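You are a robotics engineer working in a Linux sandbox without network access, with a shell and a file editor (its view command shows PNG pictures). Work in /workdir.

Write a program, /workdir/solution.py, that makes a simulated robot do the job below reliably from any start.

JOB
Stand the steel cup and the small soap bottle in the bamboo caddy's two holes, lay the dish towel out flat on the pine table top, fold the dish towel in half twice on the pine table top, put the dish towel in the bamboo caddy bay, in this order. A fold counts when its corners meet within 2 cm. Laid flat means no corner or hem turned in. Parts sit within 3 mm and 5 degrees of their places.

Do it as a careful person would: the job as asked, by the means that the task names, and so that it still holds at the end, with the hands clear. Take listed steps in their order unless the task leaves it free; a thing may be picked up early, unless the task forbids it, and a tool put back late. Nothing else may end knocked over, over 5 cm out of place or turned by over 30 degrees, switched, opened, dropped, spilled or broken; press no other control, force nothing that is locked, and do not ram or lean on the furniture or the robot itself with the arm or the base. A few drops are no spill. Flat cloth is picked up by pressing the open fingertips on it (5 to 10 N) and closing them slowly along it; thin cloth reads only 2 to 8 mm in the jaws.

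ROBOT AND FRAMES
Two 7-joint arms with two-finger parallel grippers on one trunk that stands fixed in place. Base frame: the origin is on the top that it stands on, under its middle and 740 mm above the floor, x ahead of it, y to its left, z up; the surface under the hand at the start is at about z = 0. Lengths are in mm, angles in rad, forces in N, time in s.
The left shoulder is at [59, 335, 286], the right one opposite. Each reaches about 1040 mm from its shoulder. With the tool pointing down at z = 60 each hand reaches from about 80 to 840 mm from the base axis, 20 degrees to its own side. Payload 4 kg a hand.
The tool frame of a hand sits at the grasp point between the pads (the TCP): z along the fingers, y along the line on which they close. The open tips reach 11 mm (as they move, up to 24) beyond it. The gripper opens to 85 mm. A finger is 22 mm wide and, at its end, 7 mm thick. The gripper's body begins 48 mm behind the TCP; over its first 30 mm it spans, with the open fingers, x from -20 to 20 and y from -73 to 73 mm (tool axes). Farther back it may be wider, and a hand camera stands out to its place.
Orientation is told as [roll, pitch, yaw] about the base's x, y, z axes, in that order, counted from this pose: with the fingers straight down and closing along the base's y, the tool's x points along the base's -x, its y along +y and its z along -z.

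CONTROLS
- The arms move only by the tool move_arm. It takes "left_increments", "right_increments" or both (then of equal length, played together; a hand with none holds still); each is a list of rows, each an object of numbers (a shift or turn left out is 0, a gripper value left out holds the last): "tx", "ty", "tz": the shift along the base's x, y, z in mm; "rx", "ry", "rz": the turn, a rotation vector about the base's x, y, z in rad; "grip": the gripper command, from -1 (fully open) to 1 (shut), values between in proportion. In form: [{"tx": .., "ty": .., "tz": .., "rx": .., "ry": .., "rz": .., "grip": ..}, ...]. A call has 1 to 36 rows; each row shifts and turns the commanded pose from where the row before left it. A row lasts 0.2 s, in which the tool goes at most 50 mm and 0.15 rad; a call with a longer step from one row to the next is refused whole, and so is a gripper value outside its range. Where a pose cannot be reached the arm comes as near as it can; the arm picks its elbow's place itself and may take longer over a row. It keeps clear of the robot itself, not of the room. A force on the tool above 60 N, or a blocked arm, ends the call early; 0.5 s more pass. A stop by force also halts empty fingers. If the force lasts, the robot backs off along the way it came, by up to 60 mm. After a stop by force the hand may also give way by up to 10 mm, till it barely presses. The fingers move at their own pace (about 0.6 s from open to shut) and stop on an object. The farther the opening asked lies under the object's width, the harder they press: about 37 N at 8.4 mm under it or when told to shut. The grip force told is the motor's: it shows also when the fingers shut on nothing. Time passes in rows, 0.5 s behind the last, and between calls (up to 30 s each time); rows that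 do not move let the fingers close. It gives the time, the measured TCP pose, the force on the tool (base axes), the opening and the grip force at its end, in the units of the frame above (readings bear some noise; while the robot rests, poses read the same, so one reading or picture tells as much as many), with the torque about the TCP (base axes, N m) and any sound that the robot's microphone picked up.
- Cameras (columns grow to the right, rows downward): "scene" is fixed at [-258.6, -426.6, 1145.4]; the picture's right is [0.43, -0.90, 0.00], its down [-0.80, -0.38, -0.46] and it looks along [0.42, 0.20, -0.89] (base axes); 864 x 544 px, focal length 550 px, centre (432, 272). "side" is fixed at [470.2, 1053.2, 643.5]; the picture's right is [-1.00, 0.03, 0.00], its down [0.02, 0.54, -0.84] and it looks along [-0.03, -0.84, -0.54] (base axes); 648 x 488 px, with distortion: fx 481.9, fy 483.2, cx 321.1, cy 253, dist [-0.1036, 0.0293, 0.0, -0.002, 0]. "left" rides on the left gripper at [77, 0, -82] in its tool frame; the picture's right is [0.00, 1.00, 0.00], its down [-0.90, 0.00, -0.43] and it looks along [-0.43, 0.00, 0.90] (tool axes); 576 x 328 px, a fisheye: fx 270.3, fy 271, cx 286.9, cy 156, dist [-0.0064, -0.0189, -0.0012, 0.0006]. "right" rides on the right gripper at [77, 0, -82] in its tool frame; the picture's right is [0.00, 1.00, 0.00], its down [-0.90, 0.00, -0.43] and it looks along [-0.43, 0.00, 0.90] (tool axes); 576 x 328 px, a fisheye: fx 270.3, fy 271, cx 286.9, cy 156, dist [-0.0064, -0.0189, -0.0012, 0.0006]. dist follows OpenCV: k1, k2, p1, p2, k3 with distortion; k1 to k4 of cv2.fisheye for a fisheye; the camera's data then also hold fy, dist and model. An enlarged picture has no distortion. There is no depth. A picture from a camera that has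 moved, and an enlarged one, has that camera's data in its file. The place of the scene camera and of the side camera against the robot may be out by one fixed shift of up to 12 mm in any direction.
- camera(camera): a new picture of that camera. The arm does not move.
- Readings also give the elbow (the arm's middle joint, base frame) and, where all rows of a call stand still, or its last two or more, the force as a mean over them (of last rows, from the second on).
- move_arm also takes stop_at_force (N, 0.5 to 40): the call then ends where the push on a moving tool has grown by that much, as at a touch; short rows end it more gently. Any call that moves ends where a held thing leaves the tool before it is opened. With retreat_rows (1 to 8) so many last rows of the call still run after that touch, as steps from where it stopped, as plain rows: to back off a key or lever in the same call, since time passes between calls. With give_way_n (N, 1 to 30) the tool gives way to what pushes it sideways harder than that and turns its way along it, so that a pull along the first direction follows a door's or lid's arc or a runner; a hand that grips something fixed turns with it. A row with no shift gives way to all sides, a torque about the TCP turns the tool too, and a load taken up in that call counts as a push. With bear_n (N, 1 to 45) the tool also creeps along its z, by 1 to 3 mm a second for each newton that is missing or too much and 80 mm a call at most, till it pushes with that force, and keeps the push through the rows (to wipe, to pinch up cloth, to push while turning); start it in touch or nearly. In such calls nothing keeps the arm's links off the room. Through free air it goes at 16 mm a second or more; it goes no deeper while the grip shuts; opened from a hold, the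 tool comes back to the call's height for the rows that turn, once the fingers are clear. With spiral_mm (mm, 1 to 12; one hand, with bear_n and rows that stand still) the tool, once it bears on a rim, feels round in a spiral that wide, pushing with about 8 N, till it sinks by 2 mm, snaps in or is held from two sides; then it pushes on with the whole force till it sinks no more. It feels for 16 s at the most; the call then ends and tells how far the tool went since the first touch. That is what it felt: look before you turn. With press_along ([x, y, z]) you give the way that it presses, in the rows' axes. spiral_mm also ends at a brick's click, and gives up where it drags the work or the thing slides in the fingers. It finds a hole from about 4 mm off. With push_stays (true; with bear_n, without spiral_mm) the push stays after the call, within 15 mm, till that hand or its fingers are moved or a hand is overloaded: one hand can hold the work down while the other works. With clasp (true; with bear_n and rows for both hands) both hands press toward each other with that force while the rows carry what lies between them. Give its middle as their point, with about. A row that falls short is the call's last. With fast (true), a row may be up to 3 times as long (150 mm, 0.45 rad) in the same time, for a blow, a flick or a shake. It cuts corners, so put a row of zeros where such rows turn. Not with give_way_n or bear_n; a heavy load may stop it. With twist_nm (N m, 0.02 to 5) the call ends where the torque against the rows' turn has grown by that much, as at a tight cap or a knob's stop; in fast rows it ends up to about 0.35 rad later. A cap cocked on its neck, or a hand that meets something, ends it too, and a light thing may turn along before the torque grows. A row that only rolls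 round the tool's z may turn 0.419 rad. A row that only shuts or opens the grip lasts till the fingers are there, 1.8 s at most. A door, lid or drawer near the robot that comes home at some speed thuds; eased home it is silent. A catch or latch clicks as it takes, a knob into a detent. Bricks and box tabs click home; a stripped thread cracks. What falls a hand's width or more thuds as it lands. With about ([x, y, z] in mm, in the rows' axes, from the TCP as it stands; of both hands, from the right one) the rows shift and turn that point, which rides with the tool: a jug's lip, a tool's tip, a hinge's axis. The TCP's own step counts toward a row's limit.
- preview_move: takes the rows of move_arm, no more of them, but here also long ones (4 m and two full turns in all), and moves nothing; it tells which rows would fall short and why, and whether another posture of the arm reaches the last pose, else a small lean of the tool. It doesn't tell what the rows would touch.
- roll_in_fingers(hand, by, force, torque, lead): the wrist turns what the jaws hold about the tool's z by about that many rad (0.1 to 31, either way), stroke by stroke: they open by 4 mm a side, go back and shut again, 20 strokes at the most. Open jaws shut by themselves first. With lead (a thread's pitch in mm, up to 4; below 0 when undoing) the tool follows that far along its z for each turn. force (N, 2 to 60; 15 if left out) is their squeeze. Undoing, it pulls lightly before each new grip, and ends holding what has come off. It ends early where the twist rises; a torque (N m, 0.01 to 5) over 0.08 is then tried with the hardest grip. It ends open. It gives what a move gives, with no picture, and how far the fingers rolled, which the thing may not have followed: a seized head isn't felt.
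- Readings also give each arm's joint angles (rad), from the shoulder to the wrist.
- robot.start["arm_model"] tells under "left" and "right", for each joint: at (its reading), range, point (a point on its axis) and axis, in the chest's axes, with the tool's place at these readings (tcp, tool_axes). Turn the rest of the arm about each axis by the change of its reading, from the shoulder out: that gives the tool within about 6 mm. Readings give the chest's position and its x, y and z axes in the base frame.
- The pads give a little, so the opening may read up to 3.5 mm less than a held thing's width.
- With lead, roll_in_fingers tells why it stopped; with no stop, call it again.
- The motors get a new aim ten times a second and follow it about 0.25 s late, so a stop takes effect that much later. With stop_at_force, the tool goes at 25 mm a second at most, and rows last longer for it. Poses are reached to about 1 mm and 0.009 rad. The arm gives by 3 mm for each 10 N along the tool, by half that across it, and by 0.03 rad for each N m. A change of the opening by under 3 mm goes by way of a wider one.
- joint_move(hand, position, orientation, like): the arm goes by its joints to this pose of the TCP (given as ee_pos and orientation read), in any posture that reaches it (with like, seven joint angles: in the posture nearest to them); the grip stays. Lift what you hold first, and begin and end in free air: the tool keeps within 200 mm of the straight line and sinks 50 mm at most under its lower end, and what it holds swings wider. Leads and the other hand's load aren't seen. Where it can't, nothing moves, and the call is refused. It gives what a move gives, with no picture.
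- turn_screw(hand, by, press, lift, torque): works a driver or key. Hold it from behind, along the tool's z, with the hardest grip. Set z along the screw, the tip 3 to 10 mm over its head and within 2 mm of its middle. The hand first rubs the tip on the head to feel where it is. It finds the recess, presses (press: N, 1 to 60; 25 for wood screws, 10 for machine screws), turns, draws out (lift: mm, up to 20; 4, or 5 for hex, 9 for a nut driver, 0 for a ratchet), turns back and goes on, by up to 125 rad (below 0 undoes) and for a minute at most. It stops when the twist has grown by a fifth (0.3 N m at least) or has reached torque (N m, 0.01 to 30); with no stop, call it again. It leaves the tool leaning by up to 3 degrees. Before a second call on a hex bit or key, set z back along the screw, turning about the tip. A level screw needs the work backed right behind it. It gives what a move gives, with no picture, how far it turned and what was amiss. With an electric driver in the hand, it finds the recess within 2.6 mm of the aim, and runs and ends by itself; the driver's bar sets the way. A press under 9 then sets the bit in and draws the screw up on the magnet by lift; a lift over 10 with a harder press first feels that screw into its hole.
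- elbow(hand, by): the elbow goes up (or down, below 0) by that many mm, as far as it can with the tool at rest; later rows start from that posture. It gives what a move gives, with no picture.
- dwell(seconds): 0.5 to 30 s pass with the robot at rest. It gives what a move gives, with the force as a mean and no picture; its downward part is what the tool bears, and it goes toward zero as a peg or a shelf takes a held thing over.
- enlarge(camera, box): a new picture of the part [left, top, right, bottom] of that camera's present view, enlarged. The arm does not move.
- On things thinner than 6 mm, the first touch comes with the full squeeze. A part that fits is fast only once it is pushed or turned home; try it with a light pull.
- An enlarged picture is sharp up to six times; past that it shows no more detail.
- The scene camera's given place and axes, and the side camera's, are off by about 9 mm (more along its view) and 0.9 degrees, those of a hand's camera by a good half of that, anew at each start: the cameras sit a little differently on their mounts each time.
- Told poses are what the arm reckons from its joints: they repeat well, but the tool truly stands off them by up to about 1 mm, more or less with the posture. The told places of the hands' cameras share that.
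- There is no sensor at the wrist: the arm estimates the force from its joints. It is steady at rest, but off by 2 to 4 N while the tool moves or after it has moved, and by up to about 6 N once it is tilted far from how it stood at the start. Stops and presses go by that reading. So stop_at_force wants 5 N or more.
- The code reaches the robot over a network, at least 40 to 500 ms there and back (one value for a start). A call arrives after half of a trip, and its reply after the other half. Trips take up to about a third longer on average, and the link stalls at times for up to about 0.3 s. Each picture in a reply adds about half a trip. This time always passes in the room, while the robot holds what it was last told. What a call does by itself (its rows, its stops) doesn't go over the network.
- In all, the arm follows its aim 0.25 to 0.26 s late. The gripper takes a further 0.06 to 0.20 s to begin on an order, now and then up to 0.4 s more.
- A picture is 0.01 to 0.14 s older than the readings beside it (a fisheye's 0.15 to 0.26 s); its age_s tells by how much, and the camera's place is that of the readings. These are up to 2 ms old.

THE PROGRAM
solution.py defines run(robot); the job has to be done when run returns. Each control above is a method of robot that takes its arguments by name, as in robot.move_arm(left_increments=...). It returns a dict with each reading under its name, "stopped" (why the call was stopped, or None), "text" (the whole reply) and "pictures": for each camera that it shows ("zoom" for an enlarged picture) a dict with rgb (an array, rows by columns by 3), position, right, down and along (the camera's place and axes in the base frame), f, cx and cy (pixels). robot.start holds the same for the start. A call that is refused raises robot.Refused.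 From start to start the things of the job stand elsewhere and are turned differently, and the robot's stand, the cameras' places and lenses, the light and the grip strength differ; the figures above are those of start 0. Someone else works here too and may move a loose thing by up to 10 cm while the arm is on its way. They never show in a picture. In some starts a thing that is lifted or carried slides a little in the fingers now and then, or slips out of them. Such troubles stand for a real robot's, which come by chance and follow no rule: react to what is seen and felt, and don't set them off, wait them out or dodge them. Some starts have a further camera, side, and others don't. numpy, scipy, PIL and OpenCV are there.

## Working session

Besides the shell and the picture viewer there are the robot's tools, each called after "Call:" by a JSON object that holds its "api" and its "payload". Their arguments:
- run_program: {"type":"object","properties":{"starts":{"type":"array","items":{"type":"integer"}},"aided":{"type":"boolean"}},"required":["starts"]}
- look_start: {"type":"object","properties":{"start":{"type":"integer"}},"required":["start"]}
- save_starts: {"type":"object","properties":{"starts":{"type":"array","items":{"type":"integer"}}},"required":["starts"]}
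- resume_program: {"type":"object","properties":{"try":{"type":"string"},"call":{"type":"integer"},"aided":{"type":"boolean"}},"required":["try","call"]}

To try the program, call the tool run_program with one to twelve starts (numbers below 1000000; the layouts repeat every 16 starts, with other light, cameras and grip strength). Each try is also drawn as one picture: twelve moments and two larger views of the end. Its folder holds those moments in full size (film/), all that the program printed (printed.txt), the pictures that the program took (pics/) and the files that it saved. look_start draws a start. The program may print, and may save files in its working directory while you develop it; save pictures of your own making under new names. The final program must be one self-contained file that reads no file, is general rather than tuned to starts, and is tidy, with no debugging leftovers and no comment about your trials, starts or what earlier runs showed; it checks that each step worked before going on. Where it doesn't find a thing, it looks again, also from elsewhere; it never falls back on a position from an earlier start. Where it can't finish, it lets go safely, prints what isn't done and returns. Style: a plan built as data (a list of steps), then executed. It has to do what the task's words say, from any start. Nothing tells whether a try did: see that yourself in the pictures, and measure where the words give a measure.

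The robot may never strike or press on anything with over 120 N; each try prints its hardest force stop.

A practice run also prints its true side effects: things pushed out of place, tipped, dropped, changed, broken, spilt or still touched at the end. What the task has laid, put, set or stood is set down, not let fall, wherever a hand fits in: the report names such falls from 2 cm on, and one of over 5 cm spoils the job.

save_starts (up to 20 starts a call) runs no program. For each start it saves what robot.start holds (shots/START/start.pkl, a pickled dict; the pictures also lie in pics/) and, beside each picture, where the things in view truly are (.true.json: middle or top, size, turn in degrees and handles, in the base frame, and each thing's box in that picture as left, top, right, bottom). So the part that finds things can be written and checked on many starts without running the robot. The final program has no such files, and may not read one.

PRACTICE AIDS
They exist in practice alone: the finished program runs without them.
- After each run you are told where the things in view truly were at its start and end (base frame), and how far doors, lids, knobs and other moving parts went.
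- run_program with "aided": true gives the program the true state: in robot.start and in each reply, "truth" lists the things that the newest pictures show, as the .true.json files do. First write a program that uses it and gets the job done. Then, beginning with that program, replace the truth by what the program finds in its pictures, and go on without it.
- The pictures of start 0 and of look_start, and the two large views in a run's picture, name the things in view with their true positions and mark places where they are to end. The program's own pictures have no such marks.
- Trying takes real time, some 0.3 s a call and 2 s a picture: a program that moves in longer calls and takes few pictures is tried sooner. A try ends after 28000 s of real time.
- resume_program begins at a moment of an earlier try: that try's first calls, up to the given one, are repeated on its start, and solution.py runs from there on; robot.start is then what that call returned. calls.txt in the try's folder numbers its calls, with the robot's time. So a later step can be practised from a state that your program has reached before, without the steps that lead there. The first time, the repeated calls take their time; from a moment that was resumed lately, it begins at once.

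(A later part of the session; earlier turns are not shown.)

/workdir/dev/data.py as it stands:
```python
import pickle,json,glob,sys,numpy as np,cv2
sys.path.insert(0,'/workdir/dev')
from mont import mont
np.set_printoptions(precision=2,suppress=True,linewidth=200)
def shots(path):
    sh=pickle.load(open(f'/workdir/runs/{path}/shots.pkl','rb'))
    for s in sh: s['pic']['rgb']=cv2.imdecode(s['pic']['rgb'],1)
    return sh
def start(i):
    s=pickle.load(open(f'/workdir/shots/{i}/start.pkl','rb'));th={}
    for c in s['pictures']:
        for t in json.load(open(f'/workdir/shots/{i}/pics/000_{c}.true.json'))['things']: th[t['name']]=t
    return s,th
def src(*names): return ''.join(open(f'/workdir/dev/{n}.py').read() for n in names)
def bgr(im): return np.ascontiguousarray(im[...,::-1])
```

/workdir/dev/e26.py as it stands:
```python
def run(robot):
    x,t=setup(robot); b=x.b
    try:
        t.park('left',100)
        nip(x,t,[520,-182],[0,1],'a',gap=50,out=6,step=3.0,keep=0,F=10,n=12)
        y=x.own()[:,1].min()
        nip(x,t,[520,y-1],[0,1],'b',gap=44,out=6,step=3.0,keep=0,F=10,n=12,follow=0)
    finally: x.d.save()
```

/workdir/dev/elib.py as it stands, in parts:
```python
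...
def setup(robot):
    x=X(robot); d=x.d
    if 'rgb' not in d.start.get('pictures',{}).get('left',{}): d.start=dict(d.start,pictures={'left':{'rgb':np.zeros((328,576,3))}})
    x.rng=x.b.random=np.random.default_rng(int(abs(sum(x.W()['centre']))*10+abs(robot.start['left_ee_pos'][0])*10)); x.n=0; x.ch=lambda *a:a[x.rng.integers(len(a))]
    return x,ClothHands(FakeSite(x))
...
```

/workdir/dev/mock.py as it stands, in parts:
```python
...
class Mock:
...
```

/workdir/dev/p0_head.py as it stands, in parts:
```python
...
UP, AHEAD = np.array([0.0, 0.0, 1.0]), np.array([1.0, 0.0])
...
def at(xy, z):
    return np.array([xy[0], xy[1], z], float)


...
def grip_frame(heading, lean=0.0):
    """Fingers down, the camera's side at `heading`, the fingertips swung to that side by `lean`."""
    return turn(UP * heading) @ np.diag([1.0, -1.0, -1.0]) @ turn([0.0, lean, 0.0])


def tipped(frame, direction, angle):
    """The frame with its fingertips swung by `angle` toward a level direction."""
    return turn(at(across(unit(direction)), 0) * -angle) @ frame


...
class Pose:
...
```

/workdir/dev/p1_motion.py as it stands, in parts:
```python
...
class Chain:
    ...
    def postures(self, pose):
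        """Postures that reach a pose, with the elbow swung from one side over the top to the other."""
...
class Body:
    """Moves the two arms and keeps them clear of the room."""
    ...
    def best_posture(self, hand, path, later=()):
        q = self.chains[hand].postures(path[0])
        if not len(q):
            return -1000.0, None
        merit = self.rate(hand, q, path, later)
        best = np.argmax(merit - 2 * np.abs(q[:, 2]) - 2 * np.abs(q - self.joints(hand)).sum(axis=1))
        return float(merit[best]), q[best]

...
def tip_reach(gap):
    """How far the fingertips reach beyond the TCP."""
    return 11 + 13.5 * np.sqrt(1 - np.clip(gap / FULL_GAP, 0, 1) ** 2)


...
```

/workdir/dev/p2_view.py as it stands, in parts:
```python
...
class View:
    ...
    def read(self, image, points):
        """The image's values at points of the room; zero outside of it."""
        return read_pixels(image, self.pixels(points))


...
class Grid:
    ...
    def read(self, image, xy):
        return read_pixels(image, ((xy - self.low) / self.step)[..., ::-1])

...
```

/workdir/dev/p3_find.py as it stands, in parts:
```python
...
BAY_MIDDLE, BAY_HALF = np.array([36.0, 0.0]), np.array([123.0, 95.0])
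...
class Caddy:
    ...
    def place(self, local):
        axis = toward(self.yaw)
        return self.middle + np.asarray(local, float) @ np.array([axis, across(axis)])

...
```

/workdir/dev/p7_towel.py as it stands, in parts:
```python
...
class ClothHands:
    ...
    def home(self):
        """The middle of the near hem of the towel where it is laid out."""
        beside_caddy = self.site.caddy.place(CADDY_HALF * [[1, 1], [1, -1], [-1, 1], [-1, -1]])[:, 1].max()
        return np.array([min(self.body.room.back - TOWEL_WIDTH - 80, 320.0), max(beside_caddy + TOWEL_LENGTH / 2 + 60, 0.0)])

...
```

```bash
cd /workdir/tmp; cat > k1.py <<'E'
exec(open('/workdir/dev/mock.py').read()); Body.choose=_choose
def tip_at(p,R,gap=0.): return Pose(np.array(p,float)-tip_reach(gap)*R[:,2],R,gap)
for i in (0,1,4,7,9,12):
    m=Mock(i); x,t=setup(m); b=x.b; T=x.T; home=t.home; cad=t.site.caddy; b.target='caddy'; edge=T[1]+590; out=[]
    b.state['right_joint angles']=b.chains['right'].postures(Pose(np.array([450,-500,200.]),grip_frame(0,.2)))[5].tolist()
    print('== layout',i,b.chains['left'].low.round(2),b.chains['left'].high.round(2)) if i==0 else print('== layout',i)
    a=np.array([0,-1.])
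    for hd in (0,np.pi):
      for X0 in (57,157):
        row=[]
        for lean,ang in product((0,.4,.8),(1.5,1.2,.9)):
            F=grip_frame(hd,lean); R=tipped(F,a,ang); p=np.array([home[0]+X0,edge+14,0])
            row.append(round(b.best_posture('left',[tip_at(p+[0,70,60],R,60),tip_at(p+[0,60,0],R,60),tip_at(p,R,60)],[tip_at(p+[0,-40,100],tipped(F,a,.8)),tip_at(p+[0,-160,250],tipped(F,a,.2))])[0]))
        print(' edge hd',round(hd),X0,row)
    for way in (-1,1):
        row=[]
        for lean,etilt in product((0,.3,.5,.7,.85),(.3,0,-.2)):
            G=grip_frame(-np.pi/2,lean); A=np.array([way,0.]); spine=cad.place(BAY_MIDDLE)+A*118+[0,28]; H=180; htilt=.4*(way>0)
            later=[tip_at(at(spine,250),tipped(G,AHEAD,htilt)),tip_at(at(spine,H+10),tipped(G,AHEAD,htilt)),
               tip_at(at(spine-.6*H*A,.6*H),tipped(G,A,etilt/2)),tip_at(at(spine-(H+3)*A,22),tipped(G,A,etilt)),tip_at(at(spine-(H+28)*A,26),tipped(G,A,etilt),18),tip_at(at(spine-(H+28)*A+[0,50],110),tipped(G,A,etilt),18)]
            row.append(max(round(b.best_posture('left',later[:1],later[1:])[0]),-99))
        print(' bay way',way,np.reshape(row,(5,3)).tolist(),flush=True)
E
time python k1.py
```

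```text
== layout 0 [-3.05 -2.2  -3.05  0.03 -3.05 -2.04 -3.05] [3.05 2.2  3.05 2.53 3.05 2.04 3.05]
 edge hd 0 57 [-1000, -1000, 19, -1000, -6, 15, -39, -14, -3]
 edge hd 0 157 [-1000, -1000, -1000, -1000, -6, 15, -39, -14, 2]
 edge hd 3 57 [-1000, -1000, 19, -1000, -1000, -1000, -1000, -1000, -1000]
 edge hd 3 157 [-1000, -1000, -1000, -1000, -1000, -1000, -1000, -1000, -1000]
 bay way -1 [[-99, -99, -99], [-99, -72, -72], [-99, -26, -26], [24, 24, 24], [39, 39, 39]]
 bay way 1 [[-99, -99, -99], [-10, 7, 19], [-8, 7, 19], [-2, 10, 20], [3, 13, 21]]
== layout 1
 edge hd 0 57 [-1000, -4, 19, -37, -6, 15, -110, -109, -114]
 edge hd 0 157 [-1000, -1000, 19, -37, -6, 15, -39, -14, 2]
 edge hd 3 57 [-1000, -57, 5, -1000, -1000, -116, -1000, -1000, -1000]
 edge hd 3 157 [-1000, -1000, -13, -1000, -1000, -1000, -1000, -1000, -1000]
 bay way -1 [[-99, -99, -99], [-99, -99, -99], [-99, -99, -75], [-99, -42, -42], [-5, -5, -5]]
 bay way 1 [[-99, -99, -99], [-99, -99, -99], [-99, -99, -99], [-2, 10, 20], [3, 13, 21]]
== layout 4
 edge hd 0 57 [-1000, -1000, -1000, -1000, -1000, 15, -39, -14, 2]
 edge hd 0 157 [-1000, -1000, -1000, -1000, -1000, 6, -39, -14, 2]
 edge hd 3 57 [-1000, -1000, -1000, -1000, -1000, -1000, -1000, -1000, -1000]
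 edge hd 3 157 [-1000, -1000, -1000, -1000, -1000, -1000, -1000, -1000, -1000]
 bay way -1 [[-99, -92, -92], [-25, -25, -25], [9, 9, 9], [36, 36, 36], [40, 40, 40]]
 bay way 1 [[-45, -45, -45], [-10, 5, 5], [-8, 7, 19], [-2, 10, 20], [3, 13, 21]]
== layout 7
 edge hd 0 57 [-1000, -1000, 13, -1000, -6, 15, -39, -25, -25]
 edge hd 0 157 [-1000, -1000, -14, -1000, -6, 15, -39, -14, 2]
 edge hd 3 57 [-1000, -1000, 4, -1000, -1000, -1000, -1000, -1000, -1000]
 edge hd 3 157 [-1000, -1000, -23, -1000, -1000, -1000, -1000, -1000, -1000]
 bay way -1 [[-99, -99, -99], [-91, -91, -91], [-52, -52, -52], [-38, -38, -38], [-15, -15, -15]]
 bay way 1 [[-99, -99, -99], [-62, -62, -62], [-22, -22, -22], [-2, 10, 20], [3, 13, 21]]
== layout 9
 edge hd 0 57 [-38, -4, 19, -37, -6, 15, -178, -178, -178]
 edge hd 0 157 [-1000, -4, 9, -37, -6, 15, -44, -44, -44]
 edge hd 3 57 [-193, -124, -30, -1000, -1000, -31, -1000, -1000, -1000]
 edge hd 3 157 [-1000, -118, -25, -1000, -1000, -1000, -1000, -1000, -1000]
 bay way -1 [[-99, -99, -99], [-99, -99, -99], [-99, -99, -77], [-99, -81, -81], [-49, -49, -49]]
 bay way 1 [[-99, -99, -99], [-99, -99, -99], [-99, -99, -99], [-35, -35, -35], [-17, -17, -17]]
== layout 12
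 edge hd 0 57 [-1000, -1000, -1000, -1000, -1000, 15, -39, -14, 2]
 edge hd 0 157 [-1000, -1000, -1000, -1000, -1000, 14, -39, -14, 2]
 edge hd 3 57 [-1000, -1000, -1000, -1000, -1000, -1000, -1000, -1000, -1000]
 edge hd 3 157 [-1000, -1000, -1000, -1000, -1000, -1000, -1000, -1000, -1000]
 bay way -1 [[-99, -99, -99], [-27, -27, -27], [25, 25, 25], [40, 40, 40], [40, 40, 40]]
 bay way 1 [[-5, -1, -1], [-10, 7, 19], [-8, 7, 19], [-2, 10, 20], [3, 13, 21]]
real	0m4.884s
user	0m4.897s
sys	0m0.188s
```

```bash
cd /workdir; ls; ls dev tmp | head -150; wc -l dev/p*.py dev/elib.py dev/e25.py dev/nip2.py dev/e26.py dev/devlib.py dev/xlib.py; cat dev/b.sh
```

```text
dev
pics
runs
shots
solution.py
start0
tmp
dev:
b.sh
base0.py
data.py
devlib.py
e1.py
e10.py
e11.py
e12.py
e13.py
e14.py
e15.py
e16.py
e17.py
e18.py
e19.py
e2.py
e20.py
e21.py
e22.py
e23.py
e24.py
e25.py
e26.py
e3.py
e4.py
e5.py
e6.py
e7.py
e8.py
e9.py
elib.py
mk.sh
mock.py
mont.py
nip.py
nip2.py
p0_head.py
p1_motion.py
p2_view.py
p3_find.py
p4_cloth.py
p4_old.py
p5_eyes.py
p6_vessel.py
p7_old.py
p7_towel.py
p7_v2.py
p7_v3.py
xlib.py

tmp:
a.png
an11.py
b.png
b1.py
b2.py
b3.py
b4.py
cz.py
d1.pkl
dl.py
ds.py
ears.py
f1.py
f2.py
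fl.py
ik.py
k1.py
kin.py
lay.py
lg.py
m1.py
m2.py
m3.py
m4.py
m5.py
m6.py
m7.py
m8.py
mo.pkl
mv.py
n.sh
o1.txt
o2.txt
offs.pkl
ov.py
ps.pkl
ps.py
ps2.py
ps3.py
ps4.py
ps5.py
raw.py
rect.py
rl.py
sb.py
scenes0.png
scenes12.png
scenes16.png
scenes4.png
scenes8.png
show.py
t1.py
t10.py
t11.py
t12.py
t13.py
t14.py
t15.py
t16.py
t17.py
t18.py
t2.py
t3.py
t4.py
t5.py
t6.py
t7.py
t8.py
t9.py
tri.py
tv.py
tv2.py
tz.py
v.py
views.py
   102 dev/p0_head.py
   392 dev/p1_motion.py
   216 dev/p2_view.py
   161 dev/p3_find.py
   158 dev/p4_cloth.py
   157 dev/p4_old.py
   148 dev/p5_eyes.py
   157 dev/p6_vessel.py
   287 dev/p7_old.py
   382 dev/p7_towel.py
   459 dev/p7_v2.py
   559 dev/p7_v3.py
    21 dev/elib.py
   146 dev/e25.py
    51 dev/nip2.py
     8 dev/e26.py
    30 dev/devlib.py
    78 dev/xlib.py
  3512 total
#!/bin/bash
cd /workdir; dev/mk.sh p0_head p1_motion p2_view p3_find p4_cloth p5_eyes p6_vessel p7_towel devlib xlib "$@"
```

```bash
cd /workdir; cat dev/p0_head.py dev/p1_motion.py
```

```text
"""Stow the cup and the soap bottle in the caddy, then spread, fold and stow the dish towel.

Lengths are in mm and angles in rad, in the robot's base frame.
"""
from dataclasses import dataclass, field
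from itertools import combinations, product

import cv2
import numpy as np
from scipy import ndimage
from scipy.optimize import least_squares, minimize
from scipy.spatial.transform import Rotation

HANDS = ("left", "right")
SIDES = {"left": 1.0, "right": -1.0}
UP, AHEAD = np.array([0.0, 0.0, 1.0]), np.array([1.0, 0.0])


class Trouble(Exception):
    """A step did not work out."""


# ---------------------------------------------------------------- geometry

def unit(v):
    v = np.asarray(v, float)
    return v / np.maximum(np.linalg.norm(v, axis=-1, keepdims=True), 1e-9)


def dist(a, b):
    return float(np.linalg.norm(np.subtract(a, b)))


def at(xy, z):
    return np.array([xy[0], xy[1], z], float)


def bearing(v):
    return float(np.arctan2(v[1], v[0]))


def toward(angle):
    return np.array([np.cos(angle), np.sin(angle)])


def across(v):
    return np.array([-v[1], v[0]], float)


def wrap(angle):
    return (angle + np.pi) % (2 * np.pi) - np.pi


def turn(rotvec):
    return Rotation.from_rotvec(rotvec).as_matrix()


def turn_between(a, b):
    return Rotation.from_matrix(b @ np.swapaxes(a, -1, -2)).as_rotvec()


def grip_frame(heading, lean=0.0):
    """Fingers down, the camera's side at `heading`, the fingertips swung to that side by `lean`."""
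    return turn(UP * heading) @ np.diag([1.0, -1.0, -1.0]) @ turn([0.0, lean, 0.0])


def tipped(frame, direction, angle):
    """The frame with its fingertips swung by `angle` toward a level direction."""
    return turn(at(across(unit(direction)), 0) * -angle) @ frame


@dataclass
class Pose:
    p: np.ndarray
    R: np.ndarray
    gap: float = None

    def shifted(self, by, gap=None):
        return Pose(self.p + np.asarray(by, float), self.R, gap)

    def at_height(self, z, gap=None):
        return Pose(at(self.p, z), self.R, gap)


def steps_between(a, b, stride, swing):
    spin = np.linalg.norm(turn_between(a.R, b.R))
    return max(1, int(np.ceil(dist(a.p, b.p) / stride)), int(np.ceil(spin / swing)))


def blend(a, b, count):
    spin = turn_between(a.R, b.R)
    return [Pose(a.p + (b.p - a.p) * k / count, turn(spin * k / count) @ a.R, b.gap)
            for k in range(1, count + 1)]


def densify(path, stride=45.0, swing=0.2):
    dense = [path[0]]
    for a, b in zip(path, path[1:]):
        dense += blend(a, b, steps_between(a, b, stride, swing))
    return dense


# ---------------------------------------------------------------- the arms and the room

FULL_GAP = 85.0
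MOST_TWIST = 1.9
JOINT_MARGINS = np.array([0.25, 0.25, 0.25, 0.04, 0.25, 0.2, 0.25])
HAND_BALLS = np.array([
    [0, 0, -68, 36], [0, 0, -110, 42], [0, 0, -160, 48], [0, 0, -215, 48], [0, 0, -265, 48],
    [77, 0, -86, 22], [45, 0, -115, 22], [55, 25, -165, 26], [55, -25, -165, 26],
    [0, -14, -40, 17], [0, 14, -40, 17], [0, -4, 6, 11], [0, 4, 6, 11]], float)
NO_LOAD = HAND_BALLS[0]
FINGER_SIDES = np.r_[np.zeros(len(HAND_BALLS) - 3), -1, 1, -1, 1]
MAST_BALLS = np.array([[-0.27 * max(z - 130, 0), 0, z, 45] for z in range(40, 760, 70)]
                      + [[-113, 0, 830, 75]], float)


class Chain:
    """The kinematics of one arm, for many postures at once."""

    def __init__(self, model, chest):
        self.zero = np.array(model["at"])
        self.low, self.high = np.array(model["range"]).T
        self.points = np.array(model["point"]) + chest
        self.axes = unit(model["axis"])
        self.skew = np.cross(np.eye(3), self.axes[:, None, :])
        self.tcp = np.array(model["tcp"]) + chest
        self.tool = Rotation.from_matrix(np.array(model["tool_axes"]).T).as_matrix()
        self.load = NO_LOAD

    def forward(self, q):
        change = (q - self.zero)[..., None, None]
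        local = np.eye(3) + np.sin(change) * self.skew + (1 - np.cos(change)) * (self.skew @ self.skew)
        R, shift = np.tile(np.eye(3), (len(q), 1, 1)), np.zeros((len(q), 3))
        points, axes = np.empty((2, len(q), 7, 3))
        for j, point in enumerate(self.points):
            points[:, j], axes[:, j] = R @ point + shift, R @ self.axes[j]
            R = R @ local[:, j]
            shift = points[:, j] - R @ point
        return points, axes, R @ self.tcp + shift, R @ self.tool

    def solve(self, q, pose, rounds):
        """Least-norm steps toward a pose, as the arm takes them; gives postures and misses in mm."""
        for k in range(rounds + 1):
            points, axes, tcp, R = self.forward(q)
            error = np.hstack([(pose.p - tcp) / 1000, turn_between(R, pose.R)])
            if k == rounds:
                break
            J = np.concatenate([np.cross(axes, tcp[:, None] - points) / 1000, axes], axis=2)
            gram = np.swapaxes(J, 1, 2) @ J + 2e-4 * np.eye(6)
            step = (J @ np.linalg.solve(gram, error[..., None]))[..., 0]
            q = q + step / np.maximum(1, np.abs(step).max(axis=1, keepdims=True) / 0.5)
        return q, np.linalg.norm(error * [1000, 1000, 1000, 200, 200, 200], axis=1)

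    def postures(self, pose):
        """Postures that reach a pose, with the elbow swung from one side over the top to the other."""
        shoulder, wrist = self.points[1], pose.p - dist(self.tcp, self.points[5]) * pose.R[:, 2]
        upper, fore = dist(self.points[3], shoulder), dist(self.points[5], self.points[3])
        line, span = unit(wrist - shoulder), dist(wrist, shoulder)
        along, top = (upper ** 2 - fore ** 2 + span ** 2) / (2 * span), unit(UP - line[2] * line)
        around = toward(np.linspace(-1.4, 1.4, 29)).T @ [top, np.cross(line, top)]
        elbows = shoulder + along * line + np.sqrt(max(upper ** 2 - along ** 2, 1)) * around
        q = np.tile([0, 0.6, 0, 1.5, 0, 1.0, 0], (len(elbows), 1))
        for j in range(7):
            points, axes, _, R = self.forward(q)
            have, want = ((points[:, 3] - shoulder, elbows - shoulder), (points[:, 5] - points[:, 3], wrist - points[:, 3]),
                          (R[..., 2], pose.R[:, 2]), (R[..., 0], pose.R[:, 0]))[j // 2]
            have, want = np.cross(axes[:, j], have), np.cross(axes[:, j], want)
            q[:, j] += np.arctan2((np.cross(have, want) * axes[:, j]).sum(axis=1), (have * want).sum(axis=1))
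        q, miss = self.solve(q, pose, 4)
        q = wrap(np.r_[q[miss < 1], q[miss < 1] * [1, -1, 1, 1, 1, 1, 1] + [np.pi, 0, np.pi, 0, 0, 0, 0]])
        return q[(self.slack(q) > 0) & (np.abs(q[:, 2]) < MOST_TWIST)]

    def slack(self, q):
        """How far the joints stay from where the arm begins to dodge their ends."""
        return (np.minimum(q - self.low, self.high - q) - JOINT_MARGINS).min(axis=1)

    def follow(self, q, poses):
        """The postures that the arm passes along poses (poses, postures, joints), and its worst misses."""
        trail, miss = [], 0
        for pose in poses:
            q, off = self.solve(q, pose, 2)
            trail.append(q)
            miss = np.maximum(miss, off)
        return np.array(trail), miss

    def balls(self, q, gap):
        """Balls that cover the arm and its load: middles (postures, balls, 3) and radii; the last four are the fingers."""
        points, _, tcp, R = self.forward(q)
        shoulder, elbow, wrist = points[:, 1], points[:, 3], points[:, 5]
        links = [shoulder + (elbow - shoulder) * k for k in (0.4, 0.6, 0.8, 1.0)]
        links += [elbow + (wrist - elbow) * k for k in (0.25, 0.5, 0.75, 1.0)]
        parts = np.r_[[self.load], HAND_BALLS]
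        hand = parts[:, :3] + np.reshape(gap, (-1, 1, 1)) / 2 * FINGER_SIDES[:, None] * [0, 1, 0]
        middles = np.concatenate([np.stack(links, 1), tcp[:, None] + hand @ np.swapaxes(R, 1, 2)], axis=1)
        return middles, np.r_[52, 52, 54, 58, 52, 48, 48, 54, parts[:, 3]]


@dataclass
class Room:
    """The two walls at the table, the wall cabinet with its lamp over it, and what stands on it."""
    back: float
    right: float
    things: dict = field(default_factory=dict)

    CABINET_DEPTH, CABINET_HEIGHT = 402.0, 676.0
    LAMP_FROM_WALL, LAMP_HALF, LAMP_HEIGHT = 360.0, 25.0, 660.0
    DOOR_FROM_CORNER, DOOR_FRAME = 630.0, 30.0

    def clearance(self, middles, radii, but=None):
        x, y, z = np.moveaxis(middles, -1, 0)
        under, before = self.CABINET_HEIGHT - z, self.back - self.CABINET_DEPTH - x
        beside, behind = y - self.right - self.DOOR_FRAME, x - self.back + self.DOOR_FROM_CORNER
        lamp = outside(self.LAMP_HEIGHT - z, np.abs(self.back - self.LAMP_FROM_WALL - x) - self.LAMP_HALF)
        gaps = [self.back - x, y - self.right, outside(under, before), outside(beside, behind), lamp]
        for middle, axis, half, rounding, top in (self.things[name] for name in self.things if name != but):
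            off = middles[..., :2] - middle
            level = outside(np.abs(off @ axis) - half[0], np.abs(off @ across(axis)) - half[1]) - rounding
            gaps.append(outside(level, z - top))
        free = np.min(gaps, axis=0) - radii
        free[:, :-4] = np.minimum(free[:, :-4], z[:, :-4] - radii[:-4])
        return free.min(axis=1)

    def put(self, name, middle, top, half=(0, 0), axis=(1, 0), rounding=0.0):
        self.things[name] = (np.array(middle[:2], float), np.array(axis, float), half, rounding, top)


def outside(a, b):
    """The signed distance from a corner whose faces lie at the signed distances a and b."""
    return np.hypot(np.maximum(a, 0), np.maximum(b, 0)) + np.minimum(np.maximum(a, b), 0)


def ball_gap(middles, radii, others, other_radii):
    apart = np.linalg.norm(middles[..., :, None, :] - others[..., None, :, :], axis=-1)
    return (apart - radii[:, None] - other_radii).min(axis=(-1, -2))


class Body:
    """Moves the two arms and keeps them clear of the room."""

    def __init__(self, robot):
        self.robot, self.state, self.room, self.target = robot, robot.start, None, None
        chest = np.array(robot.start["chest position"])
        self.chains = {hand: Chain(robot.start["arm_model"][hand], chest) for hand in HANDS}
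        self.random = np.random.default_rng(0)

    def pose(self, hand):
        R = Rotation.from_euler("xyz", self.state[hand + "_orientation"]).as_matrix() @ np.diag([-1.0, 1, -1])
        return Pose(np.array(self.state[hand + "_ee_pos"], float), R)

    def joints(self, hand):
        return np.array([self.state[hand + "_joint angles"]], float)

    def gap(self, hand):
        return self.state[hand + "_finger_gap"]

    def force(self, hand):
        return np.array(self.state[hand + "_wrist_force"], float)

    def call(self, control, **arguments):
        try:
            self.state = getattr(self.robot, control)(**arguments)
        except self.robot.Refused as refusal:
            raise Trouble(f"{control} was refused: {refusal}") from refusal
        return self.state["stopped"]

    def balls(self, hand):
        return self.chains[hand].balls(self.joints(hand), self.gap(hand))

    def clearance(self, hand, q, gap=None, alone=False):
        """How far an arm keeps from the room, the mast and, unless `alone`, the other arm and the thing it is after."""
        middles, radii = self.chains[hand].balls(q, self.gap(hand) if gap is None else gap)
        free = np.minimum(self.room.clearance(middles, radii, self.target if alone else None),
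                          ball_gap(middles, radii, MAST_BALLS[:, :3], MAST_BALLS[:, 3]) - 10)
        if not alone:
            free = np.minimum(free, ball_gap(middles, radii, *self.balls(other_hand(hand))) - 10)
        return free

    def gaps(self, hand, poses):
        gaps = [self.gap(hand)]
        for pose in poses:
            gaps.append(gaps[-1] if pose.gap is None else pose.gap)
        return np.array(gaps[1:], float)

    def rate(self, hand, q, path, later=()):
        """The merit of each posture for a path, and for poses to come `later`, when the other arm has moved.

        Below zero it will not do.
        """
        chain, poses = self.chains[hand], densify([*path, *later])
        trail, miss = chain.follow(q, poses)
        flat, gaps = trail.reshape(-1, 7), np.repeat(self.gaps(hand, poses), len(q))
        now = len(densify(path)) * len(q)
        free = self.clearance(hand, flat[:now], gaps[:now])
        if later:
            free = np.r_[free, self.clearance(hand, flat[now:], gaps[now:], alone=True)]
        points, _, tcp, _ = chain.forward(flat)
        own_side = SIDES[hand] * points[:, 3, 1] - np.minimum(SIDES[hand] * tcp[:, 1] - 120, 190)
        merit = np.min([free, own_side, 600 * chain.slack(flat)], axis=0).reshape(trail.shape[:2]).min(axis=0)
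        return np.minimum(np.minimum(merit, 150 - 50 * miss), 40.0)

    def best_posture(self, hand, path, later=()):
        q = self.chains[hand].postures(path[0])
        if not len(q):
            return -1000.0, None
        merit = self.rate(hand, q, path, later)
        best = np.argmax(merit - 2 * np.abs(q[:, 2]) - 2 * np.abs(q - self.joints(hand)).sum(axis=1))
        return float(merit[best]), q[best]

    def choose(self, hand, plans, enough=20.0):
        """Of plans (path, later poses, ...), the first that leaves enough room, or else the roomiest."""
        best = (0.0, None)
        for plan in plans:
            merit = self.best_posture(hand, *plan[:2])[0]
            if merit > best[0]:
                best = (merit, plan)
            if merit >= enough:
                break
        return best[1]

    def go_to_any(self, hand, poses):
        """Go to one of these poses, if possible to one of the first few by a straight move; False if to none."""
        poses = list(poses)
        for pose in poses[:32]:
            if self.can_glide(hand, [pose], (), 12.0):
                self.move({hand: [pose]}, rest=2)
                return True
        plan = self.choose(hand, (([pose], ()) for pose in poses))
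        if plan:
            self.reach(hand, *plan)
        return plan is not None

    def reach(self, hand, path, later=()):
        """Go through free air to the start of a path, in a posture that suits all of it."""
        merit, goal = self.best_posture(hand, path, later)
        if merit < 0:
            raise Trouble(f"the {hand} hand has no room at {np.round(path[0].p)}")
        if not self.can_glide(hand, path, later, min(merit, 20.0) - 3):
            self.swing(hand, goal)
        self.move({hand: path[:1]}, rest=2)

    def can_glide(self, hand, path, later, merit):
        """Whether a straight move of the tool is clear and leaves a posture that suits the path."""
        here, q = self.pose(hand), self.joints(hand)
        if np.linalg.norm(turn_between(here.R, path[0].R)) > 2.6:
            return False
        if self.rate(hand, q, [here, path[0]])[0] < max(min(merit, self.clearance(hand, q)[0] - 3), 0):
            return False
        q = self.chains[hand].follow(q, densify([here, path[0]]))[0][-1]
        return self.rate(hand, q, path, later)[0] >= max(merit, 0) and abs(q[0, 2]) < MOST_TWIST

    def swing(self, hand, goal):
        """Go by the joints to a posture; where the robot declines a way, try another."""
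        for attempt in range(6):
            try:
                for q in self.route(hand, self.joints(hand)[0], goal, detour=attempt > 0):
                    _, _, tcp, R = self.chains[hand].forward(q[None])
                    angles = Rotation.from_matrix(R[0] @ np.diag([-1.0, 1, -1])).as_euler("xyz")
                    stopped = self.call("joint_move", hand=hand, position=tcp[0].tolist(),
                                        orientation=angles.tolist(), like=q.tolist())
                    if stopped or np.abs(self.joints(hand) - q).max() > 0.35:
                        raise Trouble(f"the {hand} arm left its way: {stopped}")
                return
            except Trouble:
                if attempt == 5:
                    raise

    def route(self, hand, start, goal, detour):
        """Postures to pass on a clear way between two postures, the goal included."""
        chain, ends = self.chains[hand], np.array([start, goal])
        at_ends, lowest = self.clearance(hand, ends) - 3, min(*chain.forward(ends)[2][:, 2], 90.0) - 5

        def clear(a, b, margin, steps=12):
            trail = np.linspace(*np.broadcast_arrays(a, b), steps, axis=1).reshape(-1, 7)
            needed = np.minimum((at_ends + 12 * np.linalg.norm(trail[:, None] - ends, axis=-1)).min(axis=1), margin)
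            good = (self.clearance(hand, trail) >= needed) & (chain.forward(trail)[2][:, 2] >= lowest)
            return good.reshape(-1, steps).all(axis=1)

        if not detour and clear(ends[:1], ends[1:], 15, 24)[0]:
            return self.hops(chain, start, goal)
        for spread, count, margin in ((0.25, 100, 15), (0.5, 300, 15), (0.3, 300, 5), (0.7, 800, 5), (0.5, 800, 0)):
            vias = start + (goal - start) * self.random.random((count, 1)) + spread * self.random.normal(size=(count, 7))
            vias = np.clip(vias, chain.low + JOINT_MARGINS, chain.high - JOINT_MARGINS)
            vias = vias[clear(vias, vias, margin, 1)]
            firsts, lasts = (vias[clear(end, vias, margin)] for end in ends)
            ways = np.array([(start, a, b, goal) for a, b in product(firsts[:100], lasts[:100])]).reshape(-1, 4, 7)
            legs = np.linalg.norm(np.diff(ways, axis=1), axis=-1)
            ways = ways[np.argsort((legs + (legs > 0)).sum(axis=1))[:300]]
            for way in ways[clear(ways[:, 1], ways[:, 2], margin)]:
                if clear(way[:-1], way[1:], margin - 3, 30).all():
                    return [q for a, b in zip(way, way[1:]) if dist(a, b) for q in self.hops(chain, a, b)]
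        raise Trouble(f"the {hand} arm finds no clear way")

    @staticmethod
    def hops(chain, a, b):
        """Cuts a straight way of the joints into hops over which the tool strays little."""
        for count in range(1, 9):
            tcp = chain.forward(np.linspace(a, b, 2 * count + 1))[2]
            if np.linalg.norm(tcp[1::2] - (tcp[:-1:2] + tcp[2::2]) / 2, axis=1).max() < 45:
                break
        return list(np.linspace(a, b, count + 1)[1:])

    def lay_out(self, paths, stride=45.0, swing=0.14):
        """The poses of both hands, row by row, from where they stand."""
        poses = {hand: [self.pose(hand)] for hand in paths}
        for goals in zip(*paths.values()):
            count = max(steps_between(poses[hand][-1], goal, stride, swing) for hand, goal in zip(paths, goals))
            for hand, goal in zip(paths, goals):
                poses[hand] += blend(poses[hand][-1], goal, count)
        return poses

    def snag(self, hand, poses):
        """Why a hand cannot go along these poses, if there is a reason."""
        trail, miss = self.chains[hand].follow(self.joints(hand), poses)
        free = self.clearance(hand, trail[:, 0], self.gaps(hand, poses), alone=True)
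        if miss[0] > 8:
            return f"the {hand} hand would fall short"
        if free.min() < min(free[0], 0) - 4:
            return f"the {hand} arm would touch something near {np.round(poses[np.argmin(free)].p)}"
        return None

    def objection(self, poses):
        """Why the hands should not go along these poses, if there is a reason."""
        balls = {hand: self.balls(hand) for hand in HANDS}
        for hand, way in poses.items():
            snag = self.snag(hand, way)
            if snag:
                return snag
            trail = self.chains[hand].follow(self.joints(hand), way)[0]
            balls[hand] = self.chains[hand].balls(trail[:, 0], self.gaps(hand, way))
        apart = ball_gap(*balls["left"], *balls["right"])
        return "the arms would meet" if apart.min() < min(apart[0], 8) - 4 else None

    def try_moves(self, ways, count=None, **options):
        """Leads each hand along the first `count` poses of the first of its ways that is clear; False if one has none."""
        paths = {hand: next((path for path in ways[hand] if not self.snag(hand, densify([self.pose(hand), *path]))), None)
                 for hand in ways}
        if not all(paths.values()) or self.objection(self.lay_out(paths)):
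            return False
        self.move({hand: path[:count] for hand, path in paths.items()}, **options)
        return True

    def move_somehow(self, choices, count=None, **options):
        """Makes the first of these moves that can be made."""
        if not any(self.try_moves(ways, count, **options) for ways in choices):
            raise Trouble("the arms have no room to go on")

    def move(self, paths, stride=45.0, swing=0.14, rest=0, **options):
        """Lead one hand or both through poses; tells why the move was stopped, if it was."""
        poses = self.lay_out(paths, stride, swing)
        objection = self.objection(poses)
        if objection:
            raise Trouble(objection)
        rows = {hand: [row_between(a, b) for a, b in zip(way, way[1:])] + [{"tx": 0.0}] * rest
                for hand, way in poses.items()}
        stopped = self.play(rows, **options)
        if not options:
            if stopped:
                raise Trouble(stopped)
            for hand, way in poses.items():
                if dist(self.pose(hand).p, way[-1].p) > 12:
                    raise Trouble(f"the {hand} hand fell short of {np.round(way[-1].p)}")
        return stopped

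    def play(self, rows, **options):
        for first in range(0, len(next(iter(rows.values()))), 36):
            chunk = {hand + "_increments": r[first:first + 36] for hand, r in rows.items()}
            stopped = self.call("move_arm", **chunk, **options)
            if stopped:
                return stopped
        return None

    def set_gap(self, hands, gap):
        self.play({hand: [{"grip": grip_for(gap)}] for hand in hands})


def row_between(a, b):
    row = dict(zip(("tx", "ty", "tz", "rx", "ry", "rz"), np.r_[b.p - a.p, turn_between(a.R, b.R)].tolist()))
    return row if b.gap is None else {**row, "grip": grip_for(b.gap)}


def tip_reach(gap):
    """How far the fingertips reach beyond the TCP."""
    return 11 + 13.5 * np.sqrt(1 - np.clip(gap / FULL_GAP, 0, 1) ** 2)


def grip_for(gap):
    return float(np.clip(1 - 2 * gap / FULL_GAP, -1, 1))


def other_hand(hand):
    return HANDS[1 - HANDS.index(hand)]
```

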